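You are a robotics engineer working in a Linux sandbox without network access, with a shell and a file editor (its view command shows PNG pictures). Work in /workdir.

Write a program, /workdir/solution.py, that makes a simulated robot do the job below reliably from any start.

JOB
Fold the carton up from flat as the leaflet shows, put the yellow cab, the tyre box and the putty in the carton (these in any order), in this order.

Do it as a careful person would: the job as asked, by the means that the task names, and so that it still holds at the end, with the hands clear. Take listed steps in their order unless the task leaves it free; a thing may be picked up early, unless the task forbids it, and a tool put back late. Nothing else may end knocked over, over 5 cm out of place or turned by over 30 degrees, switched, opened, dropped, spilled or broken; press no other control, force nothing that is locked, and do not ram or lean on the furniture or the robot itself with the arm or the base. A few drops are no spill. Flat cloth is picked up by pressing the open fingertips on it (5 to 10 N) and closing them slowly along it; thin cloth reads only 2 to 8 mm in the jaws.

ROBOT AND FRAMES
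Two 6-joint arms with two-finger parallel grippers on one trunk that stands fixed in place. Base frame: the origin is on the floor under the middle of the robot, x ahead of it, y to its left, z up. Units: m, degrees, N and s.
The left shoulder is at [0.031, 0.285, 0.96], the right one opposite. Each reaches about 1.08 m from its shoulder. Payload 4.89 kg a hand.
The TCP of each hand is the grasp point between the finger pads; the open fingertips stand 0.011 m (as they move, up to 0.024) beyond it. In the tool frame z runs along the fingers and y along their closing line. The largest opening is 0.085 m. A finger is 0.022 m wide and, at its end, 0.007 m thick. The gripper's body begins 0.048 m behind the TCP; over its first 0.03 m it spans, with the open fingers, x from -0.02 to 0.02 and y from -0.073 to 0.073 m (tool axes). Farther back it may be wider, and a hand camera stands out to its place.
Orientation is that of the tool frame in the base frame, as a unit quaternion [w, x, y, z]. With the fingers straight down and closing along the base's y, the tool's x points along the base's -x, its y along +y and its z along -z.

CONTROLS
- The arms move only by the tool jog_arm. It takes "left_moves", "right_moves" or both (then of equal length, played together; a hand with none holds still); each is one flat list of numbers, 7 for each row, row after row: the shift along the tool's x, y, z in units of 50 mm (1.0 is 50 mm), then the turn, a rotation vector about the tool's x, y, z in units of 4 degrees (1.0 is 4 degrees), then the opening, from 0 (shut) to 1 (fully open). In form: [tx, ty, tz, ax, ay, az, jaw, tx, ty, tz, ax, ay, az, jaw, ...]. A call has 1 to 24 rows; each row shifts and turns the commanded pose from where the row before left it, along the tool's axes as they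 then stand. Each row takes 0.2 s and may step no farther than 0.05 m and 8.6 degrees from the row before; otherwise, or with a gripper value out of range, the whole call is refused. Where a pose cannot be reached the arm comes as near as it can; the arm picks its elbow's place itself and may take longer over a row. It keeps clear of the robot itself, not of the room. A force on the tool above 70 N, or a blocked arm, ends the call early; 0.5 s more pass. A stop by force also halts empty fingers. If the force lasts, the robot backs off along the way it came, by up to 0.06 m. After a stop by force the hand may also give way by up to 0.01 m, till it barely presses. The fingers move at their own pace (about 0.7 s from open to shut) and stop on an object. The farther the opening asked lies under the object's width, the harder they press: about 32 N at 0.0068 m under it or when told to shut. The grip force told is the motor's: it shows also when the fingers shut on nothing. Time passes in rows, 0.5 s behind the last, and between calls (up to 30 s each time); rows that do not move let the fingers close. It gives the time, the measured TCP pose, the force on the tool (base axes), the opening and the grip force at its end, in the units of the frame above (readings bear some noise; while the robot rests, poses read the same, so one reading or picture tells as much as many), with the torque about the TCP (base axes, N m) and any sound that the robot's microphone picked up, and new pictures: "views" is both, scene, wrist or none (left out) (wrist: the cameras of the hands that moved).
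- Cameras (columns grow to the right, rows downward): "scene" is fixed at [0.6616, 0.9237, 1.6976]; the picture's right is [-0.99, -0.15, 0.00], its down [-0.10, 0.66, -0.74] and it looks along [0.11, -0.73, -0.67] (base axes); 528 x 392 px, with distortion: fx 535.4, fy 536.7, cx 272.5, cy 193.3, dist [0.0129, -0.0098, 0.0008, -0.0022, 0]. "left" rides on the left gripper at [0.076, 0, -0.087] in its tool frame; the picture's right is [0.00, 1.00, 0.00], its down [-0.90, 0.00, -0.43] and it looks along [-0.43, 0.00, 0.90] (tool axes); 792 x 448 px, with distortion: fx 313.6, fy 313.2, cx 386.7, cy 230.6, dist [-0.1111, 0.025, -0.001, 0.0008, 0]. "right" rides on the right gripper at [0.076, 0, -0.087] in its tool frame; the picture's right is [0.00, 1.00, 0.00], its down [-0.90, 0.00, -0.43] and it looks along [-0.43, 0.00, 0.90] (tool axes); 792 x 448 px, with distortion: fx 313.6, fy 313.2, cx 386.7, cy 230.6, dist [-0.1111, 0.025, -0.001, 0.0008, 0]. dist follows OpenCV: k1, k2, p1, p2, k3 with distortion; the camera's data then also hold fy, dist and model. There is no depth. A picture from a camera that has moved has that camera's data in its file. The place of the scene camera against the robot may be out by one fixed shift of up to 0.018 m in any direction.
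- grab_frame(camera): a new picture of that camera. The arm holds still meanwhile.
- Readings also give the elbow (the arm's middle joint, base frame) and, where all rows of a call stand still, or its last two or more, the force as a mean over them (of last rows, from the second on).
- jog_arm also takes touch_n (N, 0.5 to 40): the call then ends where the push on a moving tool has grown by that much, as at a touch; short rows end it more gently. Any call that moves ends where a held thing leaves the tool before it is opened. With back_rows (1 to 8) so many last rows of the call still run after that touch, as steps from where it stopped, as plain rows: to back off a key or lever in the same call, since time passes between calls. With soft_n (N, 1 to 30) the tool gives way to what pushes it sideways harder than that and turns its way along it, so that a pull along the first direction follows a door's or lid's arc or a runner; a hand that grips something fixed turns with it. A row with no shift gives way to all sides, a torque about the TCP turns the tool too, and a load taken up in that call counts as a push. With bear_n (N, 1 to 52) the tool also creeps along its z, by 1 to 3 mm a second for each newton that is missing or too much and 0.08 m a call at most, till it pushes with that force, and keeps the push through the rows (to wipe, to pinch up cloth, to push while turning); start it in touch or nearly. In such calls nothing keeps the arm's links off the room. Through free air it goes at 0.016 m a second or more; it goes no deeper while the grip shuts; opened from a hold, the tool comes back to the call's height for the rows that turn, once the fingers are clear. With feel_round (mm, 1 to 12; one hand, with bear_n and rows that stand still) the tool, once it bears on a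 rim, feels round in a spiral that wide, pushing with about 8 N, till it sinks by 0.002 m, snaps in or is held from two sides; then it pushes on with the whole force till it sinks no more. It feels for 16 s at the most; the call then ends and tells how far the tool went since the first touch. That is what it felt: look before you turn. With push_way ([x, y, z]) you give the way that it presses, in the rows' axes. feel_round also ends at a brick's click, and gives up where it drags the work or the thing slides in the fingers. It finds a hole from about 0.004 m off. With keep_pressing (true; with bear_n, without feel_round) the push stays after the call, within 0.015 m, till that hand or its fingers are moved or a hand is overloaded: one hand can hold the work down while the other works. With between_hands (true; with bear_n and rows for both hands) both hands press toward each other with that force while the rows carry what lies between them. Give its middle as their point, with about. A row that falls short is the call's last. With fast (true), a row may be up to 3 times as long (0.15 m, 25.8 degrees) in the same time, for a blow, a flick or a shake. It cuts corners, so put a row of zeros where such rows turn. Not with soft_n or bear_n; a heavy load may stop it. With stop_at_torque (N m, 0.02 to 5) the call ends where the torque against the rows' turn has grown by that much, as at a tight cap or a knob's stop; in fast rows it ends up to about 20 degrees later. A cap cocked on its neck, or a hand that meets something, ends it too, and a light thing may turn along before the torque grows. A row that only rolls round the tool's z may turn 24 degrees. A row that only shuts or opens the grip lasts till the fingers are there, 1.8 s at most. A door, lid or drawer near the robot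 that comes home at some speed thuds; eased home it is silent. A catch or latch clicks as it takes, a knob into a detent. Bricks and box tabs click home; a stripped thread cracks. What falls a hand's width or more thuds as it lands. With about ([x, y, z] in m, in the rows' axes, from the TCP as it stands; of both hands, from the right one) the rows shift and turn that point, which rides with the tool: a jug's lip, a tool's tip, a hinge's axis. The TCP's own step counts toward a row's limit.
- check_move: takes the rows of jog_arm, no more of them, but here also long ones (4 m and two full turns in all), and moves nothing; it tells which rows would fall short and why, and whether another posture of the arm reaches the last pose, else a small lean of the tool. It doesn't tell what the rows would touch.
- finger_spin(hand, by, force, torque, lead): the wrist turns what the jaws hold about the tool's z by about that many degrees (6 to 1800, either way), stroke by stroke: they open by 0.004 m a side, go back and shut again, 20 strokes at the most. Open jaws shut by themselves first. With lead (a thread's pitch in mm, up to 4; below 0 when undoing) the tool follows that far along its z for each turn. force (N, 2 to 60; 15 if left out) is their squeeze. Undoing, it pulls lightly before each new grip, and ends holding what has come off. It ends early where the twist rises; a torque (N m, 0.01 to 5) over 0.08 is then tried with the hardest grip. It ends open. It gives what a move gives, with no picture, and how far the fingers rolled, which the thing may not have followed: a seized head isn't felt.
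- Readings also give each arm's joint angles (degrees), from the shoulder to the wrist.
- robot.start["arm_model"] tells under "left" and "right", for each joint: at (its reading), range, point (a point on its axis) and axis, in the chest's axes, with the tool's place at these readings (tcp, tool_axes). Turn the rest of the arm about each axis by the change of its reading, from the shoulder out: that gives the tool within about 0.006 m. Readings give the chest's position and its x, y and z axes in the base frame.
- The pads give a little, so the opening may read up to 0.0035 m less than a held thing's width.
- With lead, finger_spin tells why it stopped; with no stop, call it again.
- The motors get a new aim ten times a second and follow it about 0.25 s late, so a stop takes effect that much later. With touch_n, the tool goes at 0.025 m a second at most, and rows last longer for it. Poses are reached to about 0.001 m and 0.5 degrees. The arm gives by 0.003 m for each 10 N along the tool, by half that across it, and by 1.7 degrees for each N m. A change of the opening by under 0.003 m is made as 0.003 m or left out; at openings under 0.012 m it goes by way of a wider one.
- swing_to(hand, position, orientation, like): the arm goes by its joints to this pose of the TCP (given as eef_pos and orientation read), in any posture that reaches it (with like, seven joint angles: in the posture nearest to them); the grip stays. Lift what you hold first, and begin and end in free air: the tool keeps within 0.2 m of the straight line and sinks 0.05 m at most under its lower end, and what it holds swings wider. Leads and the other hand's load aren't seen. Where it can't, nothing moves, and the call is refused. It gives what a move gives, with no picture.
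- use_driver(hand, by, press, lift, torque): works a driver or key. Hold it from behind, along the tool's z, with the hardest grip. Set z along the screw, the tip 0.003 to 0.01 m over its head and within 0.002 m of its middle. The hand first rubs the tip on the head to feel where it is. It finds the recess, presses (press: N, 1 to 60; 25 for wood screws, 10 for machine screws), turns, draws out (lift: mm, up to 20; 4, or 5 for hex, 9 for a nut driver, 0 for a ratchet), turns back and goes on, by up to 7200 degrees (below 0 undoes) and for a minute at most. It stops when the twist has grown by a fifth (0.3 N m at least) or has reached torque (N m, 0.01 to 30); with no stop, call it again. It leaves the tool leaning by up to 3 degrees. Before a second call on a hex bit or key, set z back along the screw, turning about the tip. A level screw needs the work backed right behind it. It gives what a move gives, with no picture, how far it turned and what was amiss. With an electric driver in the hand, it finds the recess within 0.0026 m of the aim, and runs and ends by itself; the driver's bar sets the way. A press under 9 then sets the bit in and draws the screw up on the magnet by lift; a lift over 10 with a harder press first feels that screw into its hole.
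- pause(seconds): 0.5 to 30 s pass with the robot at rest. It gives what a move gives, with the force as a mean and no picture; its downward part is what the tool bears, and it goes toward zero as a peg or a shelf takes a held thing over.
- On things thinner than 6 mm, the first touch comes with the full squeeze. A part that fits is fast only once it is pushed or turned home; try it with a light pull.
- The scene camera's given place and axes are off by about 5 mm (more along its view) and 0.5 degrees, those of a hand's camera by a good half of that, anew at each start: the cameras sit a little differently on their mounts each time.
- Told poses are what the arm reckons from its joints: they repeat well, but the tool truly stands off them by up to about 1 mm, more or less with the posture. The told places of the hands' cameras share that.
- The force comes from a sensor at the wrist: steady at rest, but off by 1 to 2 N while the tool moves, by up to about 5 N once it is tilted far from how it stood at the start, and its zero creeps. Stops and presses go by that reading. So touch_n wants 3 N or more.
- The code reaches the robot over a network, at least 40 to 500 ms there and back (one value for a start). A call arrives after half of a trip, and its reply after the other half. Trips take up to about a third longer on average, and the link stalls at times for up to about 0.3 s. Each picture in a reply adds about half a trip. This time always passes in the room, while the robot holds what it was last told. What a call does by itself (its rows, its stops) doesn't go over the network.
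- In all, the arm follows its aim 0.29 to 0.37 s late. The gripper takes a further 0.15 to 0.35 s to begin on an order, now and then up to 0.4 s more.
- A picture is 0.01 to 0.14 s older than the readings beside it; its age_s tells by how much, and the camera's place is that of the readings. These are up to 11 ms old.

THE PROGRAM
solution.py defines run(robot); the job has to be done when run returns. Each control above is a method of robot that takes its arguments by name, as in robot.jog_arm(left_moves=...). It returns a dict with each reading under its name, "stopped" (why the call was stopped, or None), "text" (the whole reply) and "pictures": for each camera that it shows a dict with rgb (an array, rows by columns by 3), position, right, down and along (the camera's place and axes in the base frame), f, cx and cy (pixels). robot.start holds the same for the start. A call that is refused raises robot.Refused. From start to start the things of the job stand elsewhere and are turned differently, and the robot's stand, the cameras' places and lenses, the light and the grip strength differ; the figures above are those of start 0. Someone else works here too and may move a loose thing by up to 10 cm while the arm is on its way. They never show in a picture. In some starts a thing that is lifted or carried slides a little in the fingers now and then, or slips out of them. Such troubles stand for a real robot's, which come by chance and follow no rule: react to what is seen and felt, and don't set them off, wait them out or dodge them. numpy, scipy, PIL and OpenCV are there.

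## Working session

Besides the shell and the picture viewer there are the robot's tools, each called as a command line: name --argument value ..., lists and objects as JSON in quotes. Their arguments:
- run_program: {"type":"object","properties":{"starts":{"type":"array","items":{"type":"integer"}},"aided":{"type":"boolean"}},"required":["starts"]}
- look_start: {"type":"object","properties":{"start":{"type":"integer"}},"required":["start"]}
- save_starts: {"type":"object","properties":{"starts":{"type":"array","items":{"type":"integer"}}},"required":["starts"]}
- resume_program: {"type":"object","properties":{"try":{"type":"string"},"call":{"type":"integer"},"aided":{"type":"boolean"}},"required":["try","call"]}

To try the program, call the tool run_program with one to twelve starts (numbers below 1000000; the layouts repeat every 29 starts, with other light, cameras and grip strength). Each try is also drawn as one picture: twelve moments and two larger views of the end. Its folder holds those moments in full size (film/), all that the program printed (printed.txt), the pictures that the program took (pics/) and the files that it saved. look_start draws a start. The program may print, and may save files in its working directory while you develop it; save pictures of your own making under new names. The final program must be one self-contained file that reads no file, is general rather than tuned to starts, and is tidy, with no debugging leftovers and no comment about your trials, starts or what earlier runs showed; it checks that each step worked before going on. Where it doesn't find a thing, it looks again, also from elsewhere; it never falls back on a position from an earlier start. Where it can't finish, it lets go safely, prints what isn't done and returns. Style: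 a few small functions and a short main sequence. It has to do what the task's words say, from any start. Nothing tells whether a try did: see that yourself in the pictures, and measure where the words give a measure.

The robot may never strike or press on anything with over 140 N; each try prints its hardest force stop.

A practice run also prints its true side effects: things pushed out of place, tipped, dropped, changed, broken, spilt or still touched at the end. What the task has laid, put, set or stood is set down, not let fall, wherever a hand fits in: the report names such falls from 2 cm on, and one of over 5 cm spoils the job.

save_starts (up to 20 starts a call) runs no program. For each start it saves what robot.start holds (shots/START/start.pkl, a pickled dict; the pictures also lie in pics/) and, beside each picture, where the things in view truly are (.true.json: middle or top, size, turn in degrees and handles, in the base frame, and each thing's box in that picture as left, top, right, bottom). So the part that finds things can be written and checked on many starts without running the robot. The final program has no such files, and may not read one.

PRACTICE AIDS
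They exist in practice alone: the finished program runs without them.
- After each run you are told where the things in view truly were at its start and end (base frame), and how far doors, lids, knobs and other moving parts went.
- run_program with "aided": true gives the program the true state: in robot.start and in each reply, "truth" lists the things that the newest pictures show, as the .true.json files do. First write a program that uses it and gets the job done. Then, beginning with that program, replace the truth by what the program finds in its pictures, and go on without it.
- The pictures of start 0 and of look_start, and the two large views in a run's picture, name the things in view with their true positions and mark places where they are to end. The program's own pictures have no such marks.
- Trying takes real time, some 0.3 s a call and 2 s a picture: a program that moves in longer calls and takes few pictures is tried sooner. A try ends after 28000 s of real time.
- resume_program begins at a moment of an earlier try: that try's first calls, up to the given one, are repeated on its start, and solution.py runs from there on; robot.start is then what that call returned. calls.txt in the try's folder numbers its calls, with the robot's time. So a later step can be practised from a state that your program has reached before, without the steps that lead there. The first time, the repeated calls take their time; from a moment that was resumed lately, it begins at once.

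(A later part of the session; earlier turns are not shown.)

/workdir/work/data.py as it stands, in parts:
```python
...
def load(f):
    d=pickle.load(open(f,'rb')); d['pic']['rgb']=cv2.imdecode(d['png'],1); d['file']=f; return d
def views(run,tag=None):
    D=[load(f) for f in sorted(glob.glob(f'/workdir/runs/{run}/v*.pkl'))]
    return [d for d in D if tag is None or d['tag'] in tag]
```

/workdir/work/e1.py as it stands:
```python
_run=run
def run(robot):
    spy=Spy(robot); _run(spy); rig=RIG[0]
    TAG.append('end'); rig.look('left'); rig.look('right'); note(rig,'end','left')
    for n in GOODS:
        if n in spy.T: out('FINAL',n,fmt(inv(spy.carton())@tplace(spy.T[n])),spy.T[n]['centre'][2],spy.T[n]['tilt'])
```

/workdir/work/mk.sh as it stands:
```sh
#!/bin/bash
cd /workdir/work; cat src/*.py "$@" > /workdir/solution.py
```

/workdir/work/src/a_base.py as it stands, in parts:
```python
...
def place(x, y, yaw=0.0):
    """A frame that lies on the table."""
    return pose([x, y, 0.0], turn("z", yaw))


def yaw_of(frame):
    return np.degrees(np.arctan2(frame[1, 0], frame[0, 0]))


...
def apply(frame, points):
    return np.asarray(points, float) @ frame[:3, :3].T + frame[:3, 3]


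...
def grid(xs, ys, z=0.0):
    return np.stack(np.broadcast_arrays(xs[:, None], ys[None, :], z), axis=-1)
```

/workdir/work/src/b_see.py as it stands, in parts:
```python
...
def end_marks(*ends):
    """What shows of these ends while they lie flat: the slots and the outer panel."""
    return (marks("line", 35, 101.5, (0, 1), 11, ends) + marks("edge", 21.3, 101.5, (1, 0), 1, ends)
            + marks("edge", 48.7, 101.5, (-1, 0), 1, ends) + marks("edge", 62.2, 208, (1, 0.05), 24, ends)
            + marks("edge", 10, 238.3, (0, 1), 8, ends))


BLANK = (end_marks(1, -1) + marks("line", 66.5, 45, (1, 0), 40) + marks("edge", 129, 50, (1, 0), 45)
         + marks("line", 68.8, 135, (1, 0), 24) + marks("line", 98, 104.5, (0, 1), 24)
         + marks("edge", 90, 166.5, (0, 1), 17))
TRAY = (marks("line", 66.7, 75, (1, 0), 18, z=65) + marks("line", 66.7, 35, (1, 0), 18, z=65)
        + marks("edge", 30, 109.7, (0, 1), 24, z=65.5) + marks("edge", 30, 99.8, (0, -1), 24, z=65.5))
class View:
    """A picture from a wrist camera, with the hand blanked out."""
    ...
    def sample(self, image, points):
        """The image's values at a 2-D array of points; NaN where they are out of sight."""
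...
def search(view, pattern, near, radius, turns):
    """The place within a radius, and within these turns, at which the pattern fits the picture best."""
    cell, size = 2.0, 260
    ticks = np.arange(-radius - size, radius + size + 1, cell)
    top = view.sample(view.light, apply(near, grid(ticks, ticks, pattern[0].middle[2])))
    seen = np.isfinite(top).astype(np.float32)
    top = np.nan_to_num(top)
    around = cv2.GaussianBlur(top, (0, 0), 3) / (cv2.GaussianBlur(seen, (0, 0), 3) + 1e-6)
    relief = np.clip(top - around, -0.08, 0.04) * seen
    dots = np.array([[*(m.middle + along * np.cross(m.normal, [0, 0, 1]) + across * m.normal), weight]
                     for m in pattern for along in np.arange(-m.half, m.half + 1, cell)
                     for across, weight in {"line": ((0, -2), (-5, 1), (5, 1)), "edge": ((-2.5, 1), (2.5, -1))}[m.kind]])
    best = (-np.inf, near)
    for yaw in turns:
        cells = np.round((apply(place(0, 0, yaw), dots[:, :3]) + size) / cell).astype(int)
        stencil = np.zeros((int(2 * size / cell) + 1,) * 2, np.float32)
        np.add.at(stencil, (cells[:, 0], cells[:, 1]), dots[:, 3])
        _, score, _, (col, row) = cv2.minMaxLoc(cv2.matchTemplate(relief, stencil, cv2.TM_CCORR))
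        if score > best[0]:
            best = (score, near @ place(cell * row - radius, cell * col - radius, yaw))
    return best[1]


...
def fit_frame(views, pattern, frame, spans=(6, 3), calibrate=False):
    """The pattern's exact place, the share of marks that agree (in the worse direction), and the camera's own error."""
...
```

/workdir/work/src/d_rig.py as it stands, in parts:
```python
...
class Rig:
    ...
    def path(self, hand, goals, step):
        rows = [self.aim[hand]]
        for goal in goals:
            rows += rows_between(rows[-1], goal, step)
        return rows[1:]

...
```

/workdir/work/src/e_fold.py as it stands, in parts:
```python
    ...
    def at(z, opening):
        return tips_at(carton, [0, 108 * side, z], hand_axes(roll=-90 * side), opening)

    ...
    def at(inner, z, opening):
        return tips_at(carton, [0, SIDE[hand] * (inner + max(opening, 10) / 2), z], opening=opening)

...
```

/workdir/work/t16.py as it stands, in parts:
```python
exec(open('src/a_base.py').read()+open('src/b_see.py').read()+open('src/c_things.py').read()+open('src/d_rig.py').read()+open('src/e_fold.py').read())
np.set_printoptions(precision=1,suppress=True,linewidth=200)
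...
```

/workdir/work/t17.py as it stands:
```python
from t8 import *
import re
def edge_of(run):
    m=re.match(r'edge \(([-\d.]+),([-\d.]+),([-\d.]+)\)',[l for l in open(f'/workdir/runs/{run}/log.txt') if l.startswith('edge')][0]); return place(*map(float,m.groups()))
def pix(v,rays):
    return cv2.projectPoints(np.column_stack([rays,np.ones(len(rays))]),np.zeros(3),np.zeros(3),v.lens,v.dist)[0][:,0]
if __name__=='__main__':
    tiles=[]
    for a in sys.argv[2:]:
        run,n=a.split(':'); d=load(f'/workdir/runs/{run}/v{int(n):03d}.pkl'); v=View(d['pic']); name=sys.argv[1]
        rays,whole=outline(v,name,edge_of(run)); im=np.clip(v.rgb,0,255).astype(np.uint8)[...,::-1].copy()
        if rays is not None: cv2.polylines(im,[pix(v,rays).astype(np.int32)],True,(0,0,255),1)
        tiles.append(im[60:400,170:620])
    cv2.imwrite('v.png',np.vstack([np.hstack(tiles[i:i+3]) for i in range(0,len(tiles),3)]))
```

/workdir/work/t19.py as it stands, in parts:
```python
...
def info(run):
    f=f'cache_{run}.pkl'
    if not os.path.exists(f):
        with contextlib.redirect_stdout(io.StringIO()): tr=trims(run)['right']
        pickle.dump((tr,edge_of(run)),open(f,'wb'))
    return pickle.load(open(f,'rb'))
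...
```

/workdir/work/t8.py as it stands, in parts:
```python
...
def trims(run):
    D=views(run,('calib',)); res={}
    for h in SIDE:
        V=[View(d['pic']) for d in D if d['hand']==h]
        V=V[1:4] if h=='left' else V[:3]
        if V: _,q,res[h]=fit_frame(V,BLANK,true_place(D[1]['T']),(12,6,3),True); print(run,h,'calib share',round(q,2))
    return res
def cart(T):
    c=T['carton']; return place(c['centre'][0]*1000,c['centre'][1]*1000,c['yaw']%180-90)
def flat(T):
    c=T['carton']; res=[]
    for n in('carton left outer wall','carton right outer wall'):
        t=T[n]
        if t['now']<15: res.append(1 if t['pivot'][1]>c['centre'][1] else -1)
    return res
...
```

```bash
cd /workdir/work; cat > t21.py <<'E'
from t19 import *
def proj(v,P):
    q=apply(inv(v.camera),P); return cv2.projectPoints(q,np.zeros(3),np.zeros(3),v.lens,v.dist)[0][:,0]
T=[]
for a in sys.argv[1:]:
    run,n=a.split(':'); d=load(f'/workdir/runs/{run}/v{int(n):03d}.pkl'); v=View(d['pic'],info(run)[0]); C=cart(d['T'])
    S=search(v,TRAY,C,130,np.arange(-39,39,2)); F,q,_=fit_frame([v],TRAY,S); G,q2,_=fit_frame([v],TRAY,C)
    print(a,(inv(C)@S)[:2,3],(inv(C)@F)[:2,3],q,'true',q2, 'cam',apply(inv(C),v.camera[:3,3]))
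    im=cv2.resize(np.clip(v.rgb,0,255).astype(np.uint8)[...,::-1].copy(),None,fx=2,fy=2,interpolation=cv2.INTER_CUBIC)
    for m in TRAY:
        P=m.middle+np.array([[-1],[1]])*m.half*np.cross(m.normal,[0,0,1])
        p=(proj(v,apply(F,P))*2+0.5).astype(int)
        for x in p: cv2.circle(im,tuple(map(int,x)),3,(0,0,255),-1)
    T.append(im[0:700,300:1250])
cv2.imwrite('v.png',np.hstack(T))
E
python t21.py 044_start50:267 036_start49:242
```

```text
044_start50:267 [ 0. -2.] [-0.6 -2.2] 0.75 true 0.75 cam [-74.6 -70.5 242.7]
036_start49:242 [-2.  0.] [-1.2 -1.6] 0.75 true 0.75 cam [-78.8 -66.7 245.7]
```

View /workdir/work/v.png

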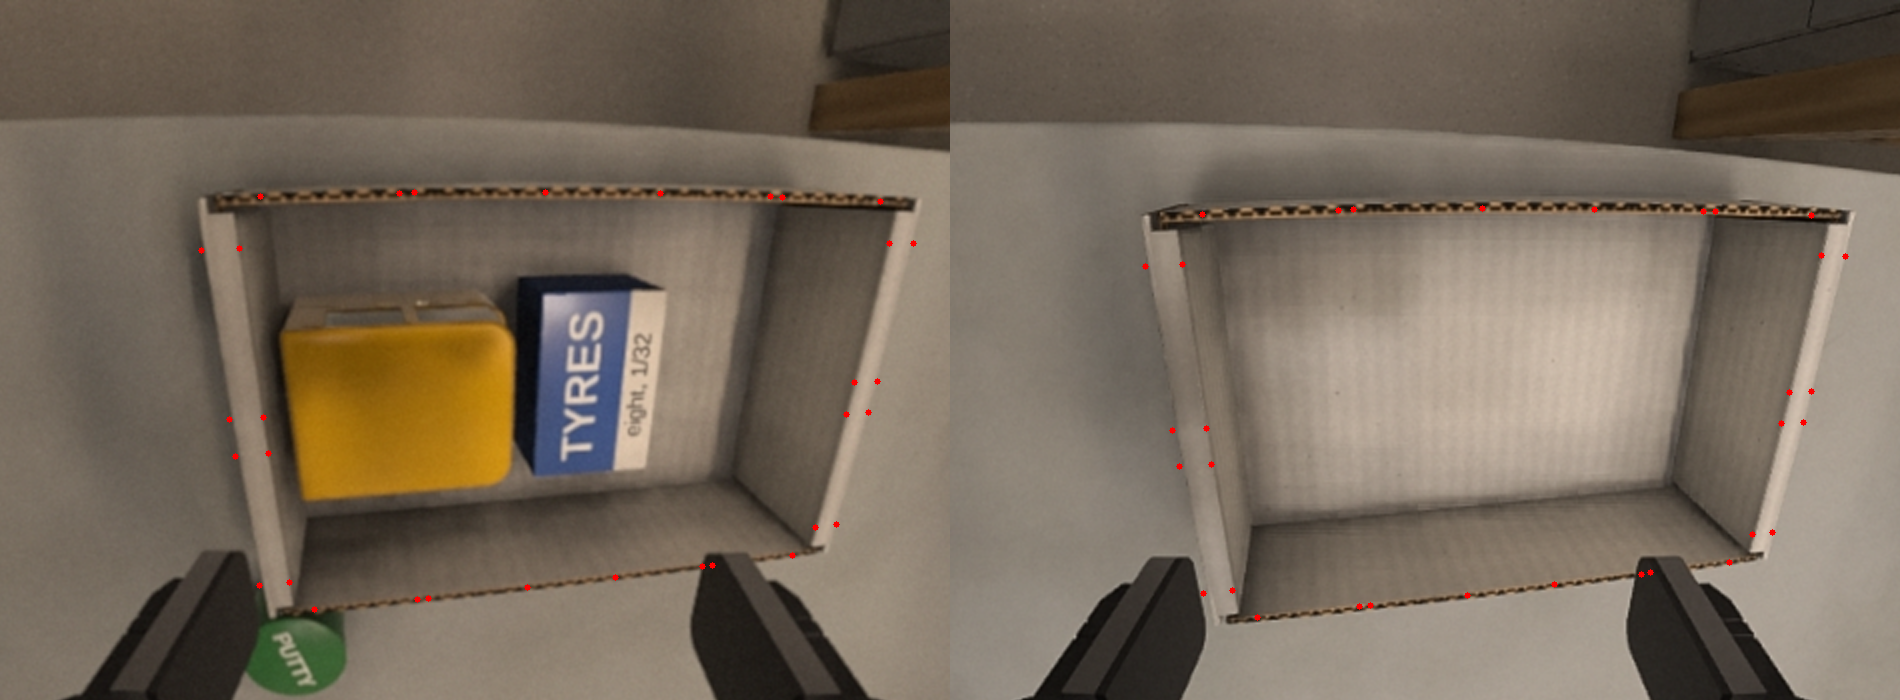

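```bash
cd /workdir/work; cat > t22.py <<'E'
from t19 import *
rng=np.random.default_rng(0)
def do(run):
    res=[]
    try: tr=trims_all(run)
    except Exception as e: return res
    for d in views(run,('over',)):
        T=d['T']
        if 'carton' not in T or flat(T): continue
        v=View(d['pic'],tr[d['hand']]); C=cart(T)
        for k in range(4):
            S=search(v,TRAY,C@place(*rng.uniform(-8,8,2),rng.uniform(-3,3)),130,np.arange(-9,9,2)); F,q,_=fit_frame([v],TRAY,S)
            e=inv(C)@F
            res.append((run,d['file'][-7:-4],d['hand'],e[0,3],e[1,3],yaw_of(e),q))
    return res
def trims_all(run):
    f=f'cache2_{run}.pkl'
    if not os.path.exists(f):
        with contextlib.redirect_stdout(io.StringIO()): tr=trims(run)
        pickle.dump(tr,open(f,'wb'))
    return pickle.load(open(f,'rb'))
if __name__=='__main__':
    runs=sorted(os.path.basename(r) for p in sys.argv[1:] for r in glob.glob(f'/workdir/runs/{p}*'))
    with Pool(2) as P: R=sum(P.map(do,runs,1),[])
    a=np.array([r[3:] for r in R]); bad=(np.hypot(a[:,0],a[:,1])>5)
    print(len(R),'bad',bad.sum(),'good share',np.unique(a[~bad,3],return_counts=True),'err',np.percentile(np.abs(a[~bad,:3]),[50,95,100],axis=0))
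    for r,b in zip(R,bad):
        if b or r[6]<0.5: print(*r[:3],np.array(r[3:6]),r[6])
E
export OMP_NUM_THREADS=1 OPENBLAS_NUM_THREADS=1; time python t22.py 034 035 036 039 044
```

```text
844 bad 12 good share (array([0.2, 0.5, 0.6, 0.8, 0.9]), array([  1,  21,  70, 676,  64])) err [[0.8 0.7 0.3]
 [2.  2.2 0.7]
 [3.6 4.2 1.5]]
035_start38 227 right [-19.6  -0.8  -1.2] 0.625
035_start42 272 right [-18.9  -2.2  -0.9] 0.5
036_start12 247 right [-21.1  -0.8  -0.7] 0.5
036_start12 262 right [-20.6  -0.7  -0.4] 0.5
036_start49 178 right [-0.4  7.3 -0.3] 0.375
036_start49 178 right [-0.  58.6 -0.5] 0.625
036_start49 178 right [ -0.6 -13.5  -0.2] 0.125
036_start49 178 right [-0.4  4.2 -0.2] 0.25
036_start49 291 right [-22.3  -1.4  -2.5] 0.625
036_start49 291 right [-22.3  -1.4  -2.5] 0.625
039_start35 225 right [-19.   -0.5  -2.1] 0.625
039_start51 335 right [-20.7  -0.1  -0.5] 0.5
039_start56 271 right [-23.7  -0.1  -0.7] 0.5
real	0m51.726s
user	1m40.318s
sys	0m1.718s
```

```bash
cd /workdir/work; cat > t23.py <<'E'
from t22 import *
def scores(view, image, pattern, near, radius, turns,clip):
    cell, size = 2.0, 260 if len(pattern)!=len(TRAY) else 150
    ticks = np.arange(-radius - size, radius + size + 1, cell)
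    top = view.sample(image, apply(near, grid(ticks, ticks, pattern[0].middle[2])))
    seen = np.isfinite(top).astype(np.float32)
    top = np.nan_to_num(top)
    around = cv2.GaussianBlur(top, (0, 0), 3) / (cv2.GaussianBlur(seen, (0, 0), 3) + 1e-6)
    relief = np.clip(top - around, *clip) * seen
    dots = np.array([[*(m.middle + along * np.cross(m.normal, [0, 0, 1]) + across * m.normal), weight]
                     for m in pattern for along in np.arange(-m.half, m.half + 1, cell)
                     for across, weight in {"line": ((0, -2), (-5, 1), (5, 1)), "edge": ((-2.5, 1), (2.5, -1))}[m.kind]])
    M=[]
    for yaw in turns:
        cells = np.round((apply(place(0, 0, yaw), dots[:, :3]) + size) / cell).astype(int)
        stencil = np.zeros((int(2 * size / cell) + 1,) * 2, np.float32)
        np.add.at(stencil, (cells[:, 0], cells[:, 1]), dots[:, 3])
        M.append(cv2.matchTemplate(relief, stencil, cv2.TM_CCORR))
    return np.max(M,axis=0)
def do(run):
    res=[]
    try: tr=trims_all(run)
    except Exception as e: return res
    for d in views(run,('over',)):
        T=d['T']
        if 'carton' not in T: continue
        fl=flat(T)
        if len(fl)!=NF: continue
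        v=View(d['pic'],tr[d['hand']]); C=cart(T); P=end_marks(*fl) or TRAY
        r,g,b=np.moveaxis(v.colour,-1,0)
        for k in range(2):
            sh=rng.uniform(-2,2,2); N=C@place(*sh,rng.uniform(-1,1)); row=[]
            for im,clip in ((v.light,(-.08,.04)),(b,(-.08,.04)),(v.light+(b-r),(-.08,.04)),(v.light,(-.2,.1)),(b,(-.2,.1)),(v.light+(b-r),(-.2,.1)),(v.light+2*(b-r),(-.2,.1))):
                M=scores(v,np.ascontiguousarray(im),P,N,80,np.arange(-8,9,2),clip); ii=np.arange(len(M))*2-80
                near=np.hypot(ii[:,None]+sh[0],ii[None,:]+sh[1])<7
                row.append(M[~near].max()/M[near].max())
            res.append((run,d['file'][-7:-4],row))
    return res
if __name__=='__main__':
    NF=int(sys.argv[1])
    runs=sorted(os.path.basename(r) for p in sys.argv[2:] for r in glob.glob(f'/workdir/runs/{p}*'))
    with Pool(2) as P: R=sum(P.map(do,runs,1),[])
    np.set_printoptions(precision=2)
    a=np.array([r[2] for r in R]); print(len(a)); print(np.percentile(a,[50,90,97,99,100],axis=0))
    for i in np.argsort(-a[:,1:].min(1))[:4]: print(R[i][:2],a[i])
E
export OMP_NUM_THREADS=1 OPENBLAS_NUM_THREADS=1; time python t23.py 0 034 035 036 039 044; time python t23.py 1 039 044;  time python t23.py 2 039 044
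```

```text
422
[[0.81 0.75 0.76 0.77 0.75 0.76 0.78]
 [0.94 0.82 0.81 0.89 0.81 0.82 0.83]
 [1.   0.87 0.84 0.95 0.84 0.85 0.85]
 [1.07 0.93 0.91 0.98 0.89 0.89 0.89]
 [1.11 0.98 0.97 1.02 0.95 0.95 0.95]]
('036_start49', '178') [0.99 0.98 0.97 0.94 0.95 0.95 0.93]
('036_start53', '237') [0.94 0.95 0.94 0.93 0.95 0.95 0.95]
('036_start49', '178') [0.95 0.95 0.94 0.9  0.91 0.92 0.9 ]
('036_start53', '235') [0.94 0.92 0.91 0.89 0.89 0.89 0.89]
64
[[0.87 0.86 0.85 0.84 0.83 0.82 0.79]
 [0.97 0.95 0.94 0.9  0.89 0.89 0.87]
 [0.99 0.98 0.96 0.93 0.92 0.92 0.91]
 [1.01 1.   0.99 1.   0.99 0.99 0.97]
 [1.04 1.03 1.02 1.05 1.04 1.04 1.  ]]
('039_start34', '184') [1.04 1.03 1.02 1.05 1.04 1.04 1.  ]
('039_start51', '226') [0.99 0.99 0.98 0.97 0.96 0.96 0.95]
('044_start45', '163') [0.96 0.96 0.96 0.92 0.92 0.91 0.9 ]
('044_start36', '194') [0.91 0.9  0.91 0.9  0.9  0.9  0.89]
376
[[0.64 0.64 0.64 0.63 0.63 0.63 0.63]
 [0.75 0.75 0.75 0.74 0.73 0.74 0.74]
 [0.8  0.79 0.79 0.79 0.79 0.78 0.79]
 [0.84 0.82 0.82 0.83 0.84 0.84 0.83]
 [0.88 0.87 0.88 0.93 0.93 0.94 0.95]]
('039_start56', '129') [0.86 0.87 0.88 0.93 0.93 0.94 0.95]
('039_start35', '136') [0.84 0.85 0.85 0.87 0.87 0.87 0.85]
('044_start37', '110') [0.88 0.87 0.87 0.85 0.84 0.83 0.82]
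('039_start32', '063') [0.79 0.79 0.8  0.84 0.84 0.84 0.83]
real	0m58.689s
user	1m54.084s
sys	0m0.591s

real	0m10.747s
user	0m20.593s
sys	0m0.399s

real	0m55.751s
user	1m48.168s
sys	0m0.426s
```

```bash
cd /workdir/work; python - <<'E'
s=open('src/b_see.py').read()
old=s[s.index("    top = view.sample(view.light, apply(near"):s.index("    seen = np.isfinite")]
new='''    shade = view.light + view.colour[..., 2] - view.colour[..., 0]  # brown cut edges count as dark
    top = view.sample(shade, apply(near, grid(ticks, ticks, pattern[0].middle[2])))
'''
s=s.replace(old,new).replace("np.clip(top - around, -0.08, 0.04)","np.clip(top - around, -0.12, 0.06)")
open('src/b_see.py','w').write(s)
E
cat > t24.py <<'E'
from t22 import *
def do(run):
    res=[]
    try: tr=trims_all(run)
    except Exception as e: return res
    if NF==3:
        for i,d in enumerate(views(run,('calib',))[:7]):
            C=cart(d['T'])
            if i==0:
                v=View(d['pic']); S=search(v, BLANK, place(800, 150), 300, np.arange(-90, 90, 2)); F,q,_=fit_frame([v],BLANK,S,calibrate=True)
            elif i in(2,5):
                v=View(d['pic']); S=search(v, BLANK, C@place(*rng.uniform(-50,50,2),rng.uniform(-10,10)), 130, np.arange(-40, 41, 2)); F,q,_=fit_frame([v],BLANK,S,calibrate=True)
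            else: continue
            e=inv(C)@F; res.append((run,d['file'][-7:-4],d['hand'],e[0,3],e[1,3],yaw_of(e),q))
        return res
    for d in views(run,('over',)):
        T=d['T']
        if 'carton' not in T or len(flat(T))!=NF: continue
        v=View(d['pic'],tr[d['hand']]); C=cart(T); P=end_marks(*flat(T)) or TRAY
        for k in range((4,6,1)[NF]):
            S=search(v,P,C@place(*rng.uniform(-8,8,2),rng.uniform(-3,3)),130,np.arange(-9,9,2) if NF==0 else np.arange(-39,39,2)); F,q,_=fit_frame([v],P,S)
            e=inv(C)@F
            res.append((run,d['file'][-7:-4],d['hand'],e[0,3],e[1,3],yaw_of(e),q))
    return res
if __name__=='__main__':
    NF=int(sys.argv[1])
    runs=sorted(os.path.basename(r) for p in sys.argv[2:] for r in glob.glob(f'/workdir/runs/{p}*'))
    with Pool(2) as P: R=sum(P.map(do,runs,1),[])
    a=np.array([r[3:] for r in R]); bad=(np.hypot(a[:,0],a[:,1])>5)
    print(len(R),'bad',bad.sum(),'good share',np.percentile(a[~bad,3],[0,1,5,50])*100,'err',np.percentile(np.abs(a[~bad,:3]),[50,95,100],axis=0).ravel())
    for r,b in zip(R,bad):
        if b or r[6]<0.5: print(*r[:3],np.array(r[3:6]),r[6])
E
export OMP_NUM_THREADS=1 OPENBLAS_NUM_THREADS=1; for k in 0 1 3; do python t24.py $k 034 035 036 039 044; done; python t24.py 2 039 044
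```

```text
844 bad 1 good share [25.  50.  62.5 75. ] err [0.8 0.7 0.3 2.  2.2 0.7 2.6 3.9 1. ]
036_start49 178 right [ -0.6 -13.6  -0.1] 0.125
036_start49 178 right [-0.4 -1.6 -0.4] 0.375
036_start49 178 right [-0.4 -1.7 -0.4] 0.375
036_start49 178 right [-0.4  3.9 -0.3] 0.25
360 bad 0 good share [ 83.3  83.3 100.  100. ] err [0.8 1.2 0.3 1.7 2.4 0.8 2.2 2.6 0.9]
116 bad 8 good share [50.  50.  59.8 87.5] err [1.5 1.3 0.3 4.1 3.8 0.5 4.8 4.9 0.6]
035_start38 014 right [ 3.7  4.  -0.2] 0.9166666666666666
039_start31 014 right [ 2.2 -4.7  0.3] 0.75
039_start34 014 right [-3.  -4.4 -0.2] 0.6875
039_start35 014 right [4.7 2.6 0.4] 0.75
039_start39 003 left [-5.2  0.3 -0.4] 0.875
039_start51 003 left [-0.1  5.1  0.4] 0.875
039_start56 014 right [-4.5  2.3 -0.4] 0.625
044_start50 014 right [-1.9 -5.6 -0.2] 0.625
188 bad 0 good share [ 91.7  98.9 100.  100. ] err [0.6 0.6 0.3 1.7 1.7 0.6 2.1 2.9 0.9]
```

```bash
cd /workdir/work; ./mk.sh dev.py e1.py; python -m py_compile /workdir/solution.py
```

```text
(no output)
```

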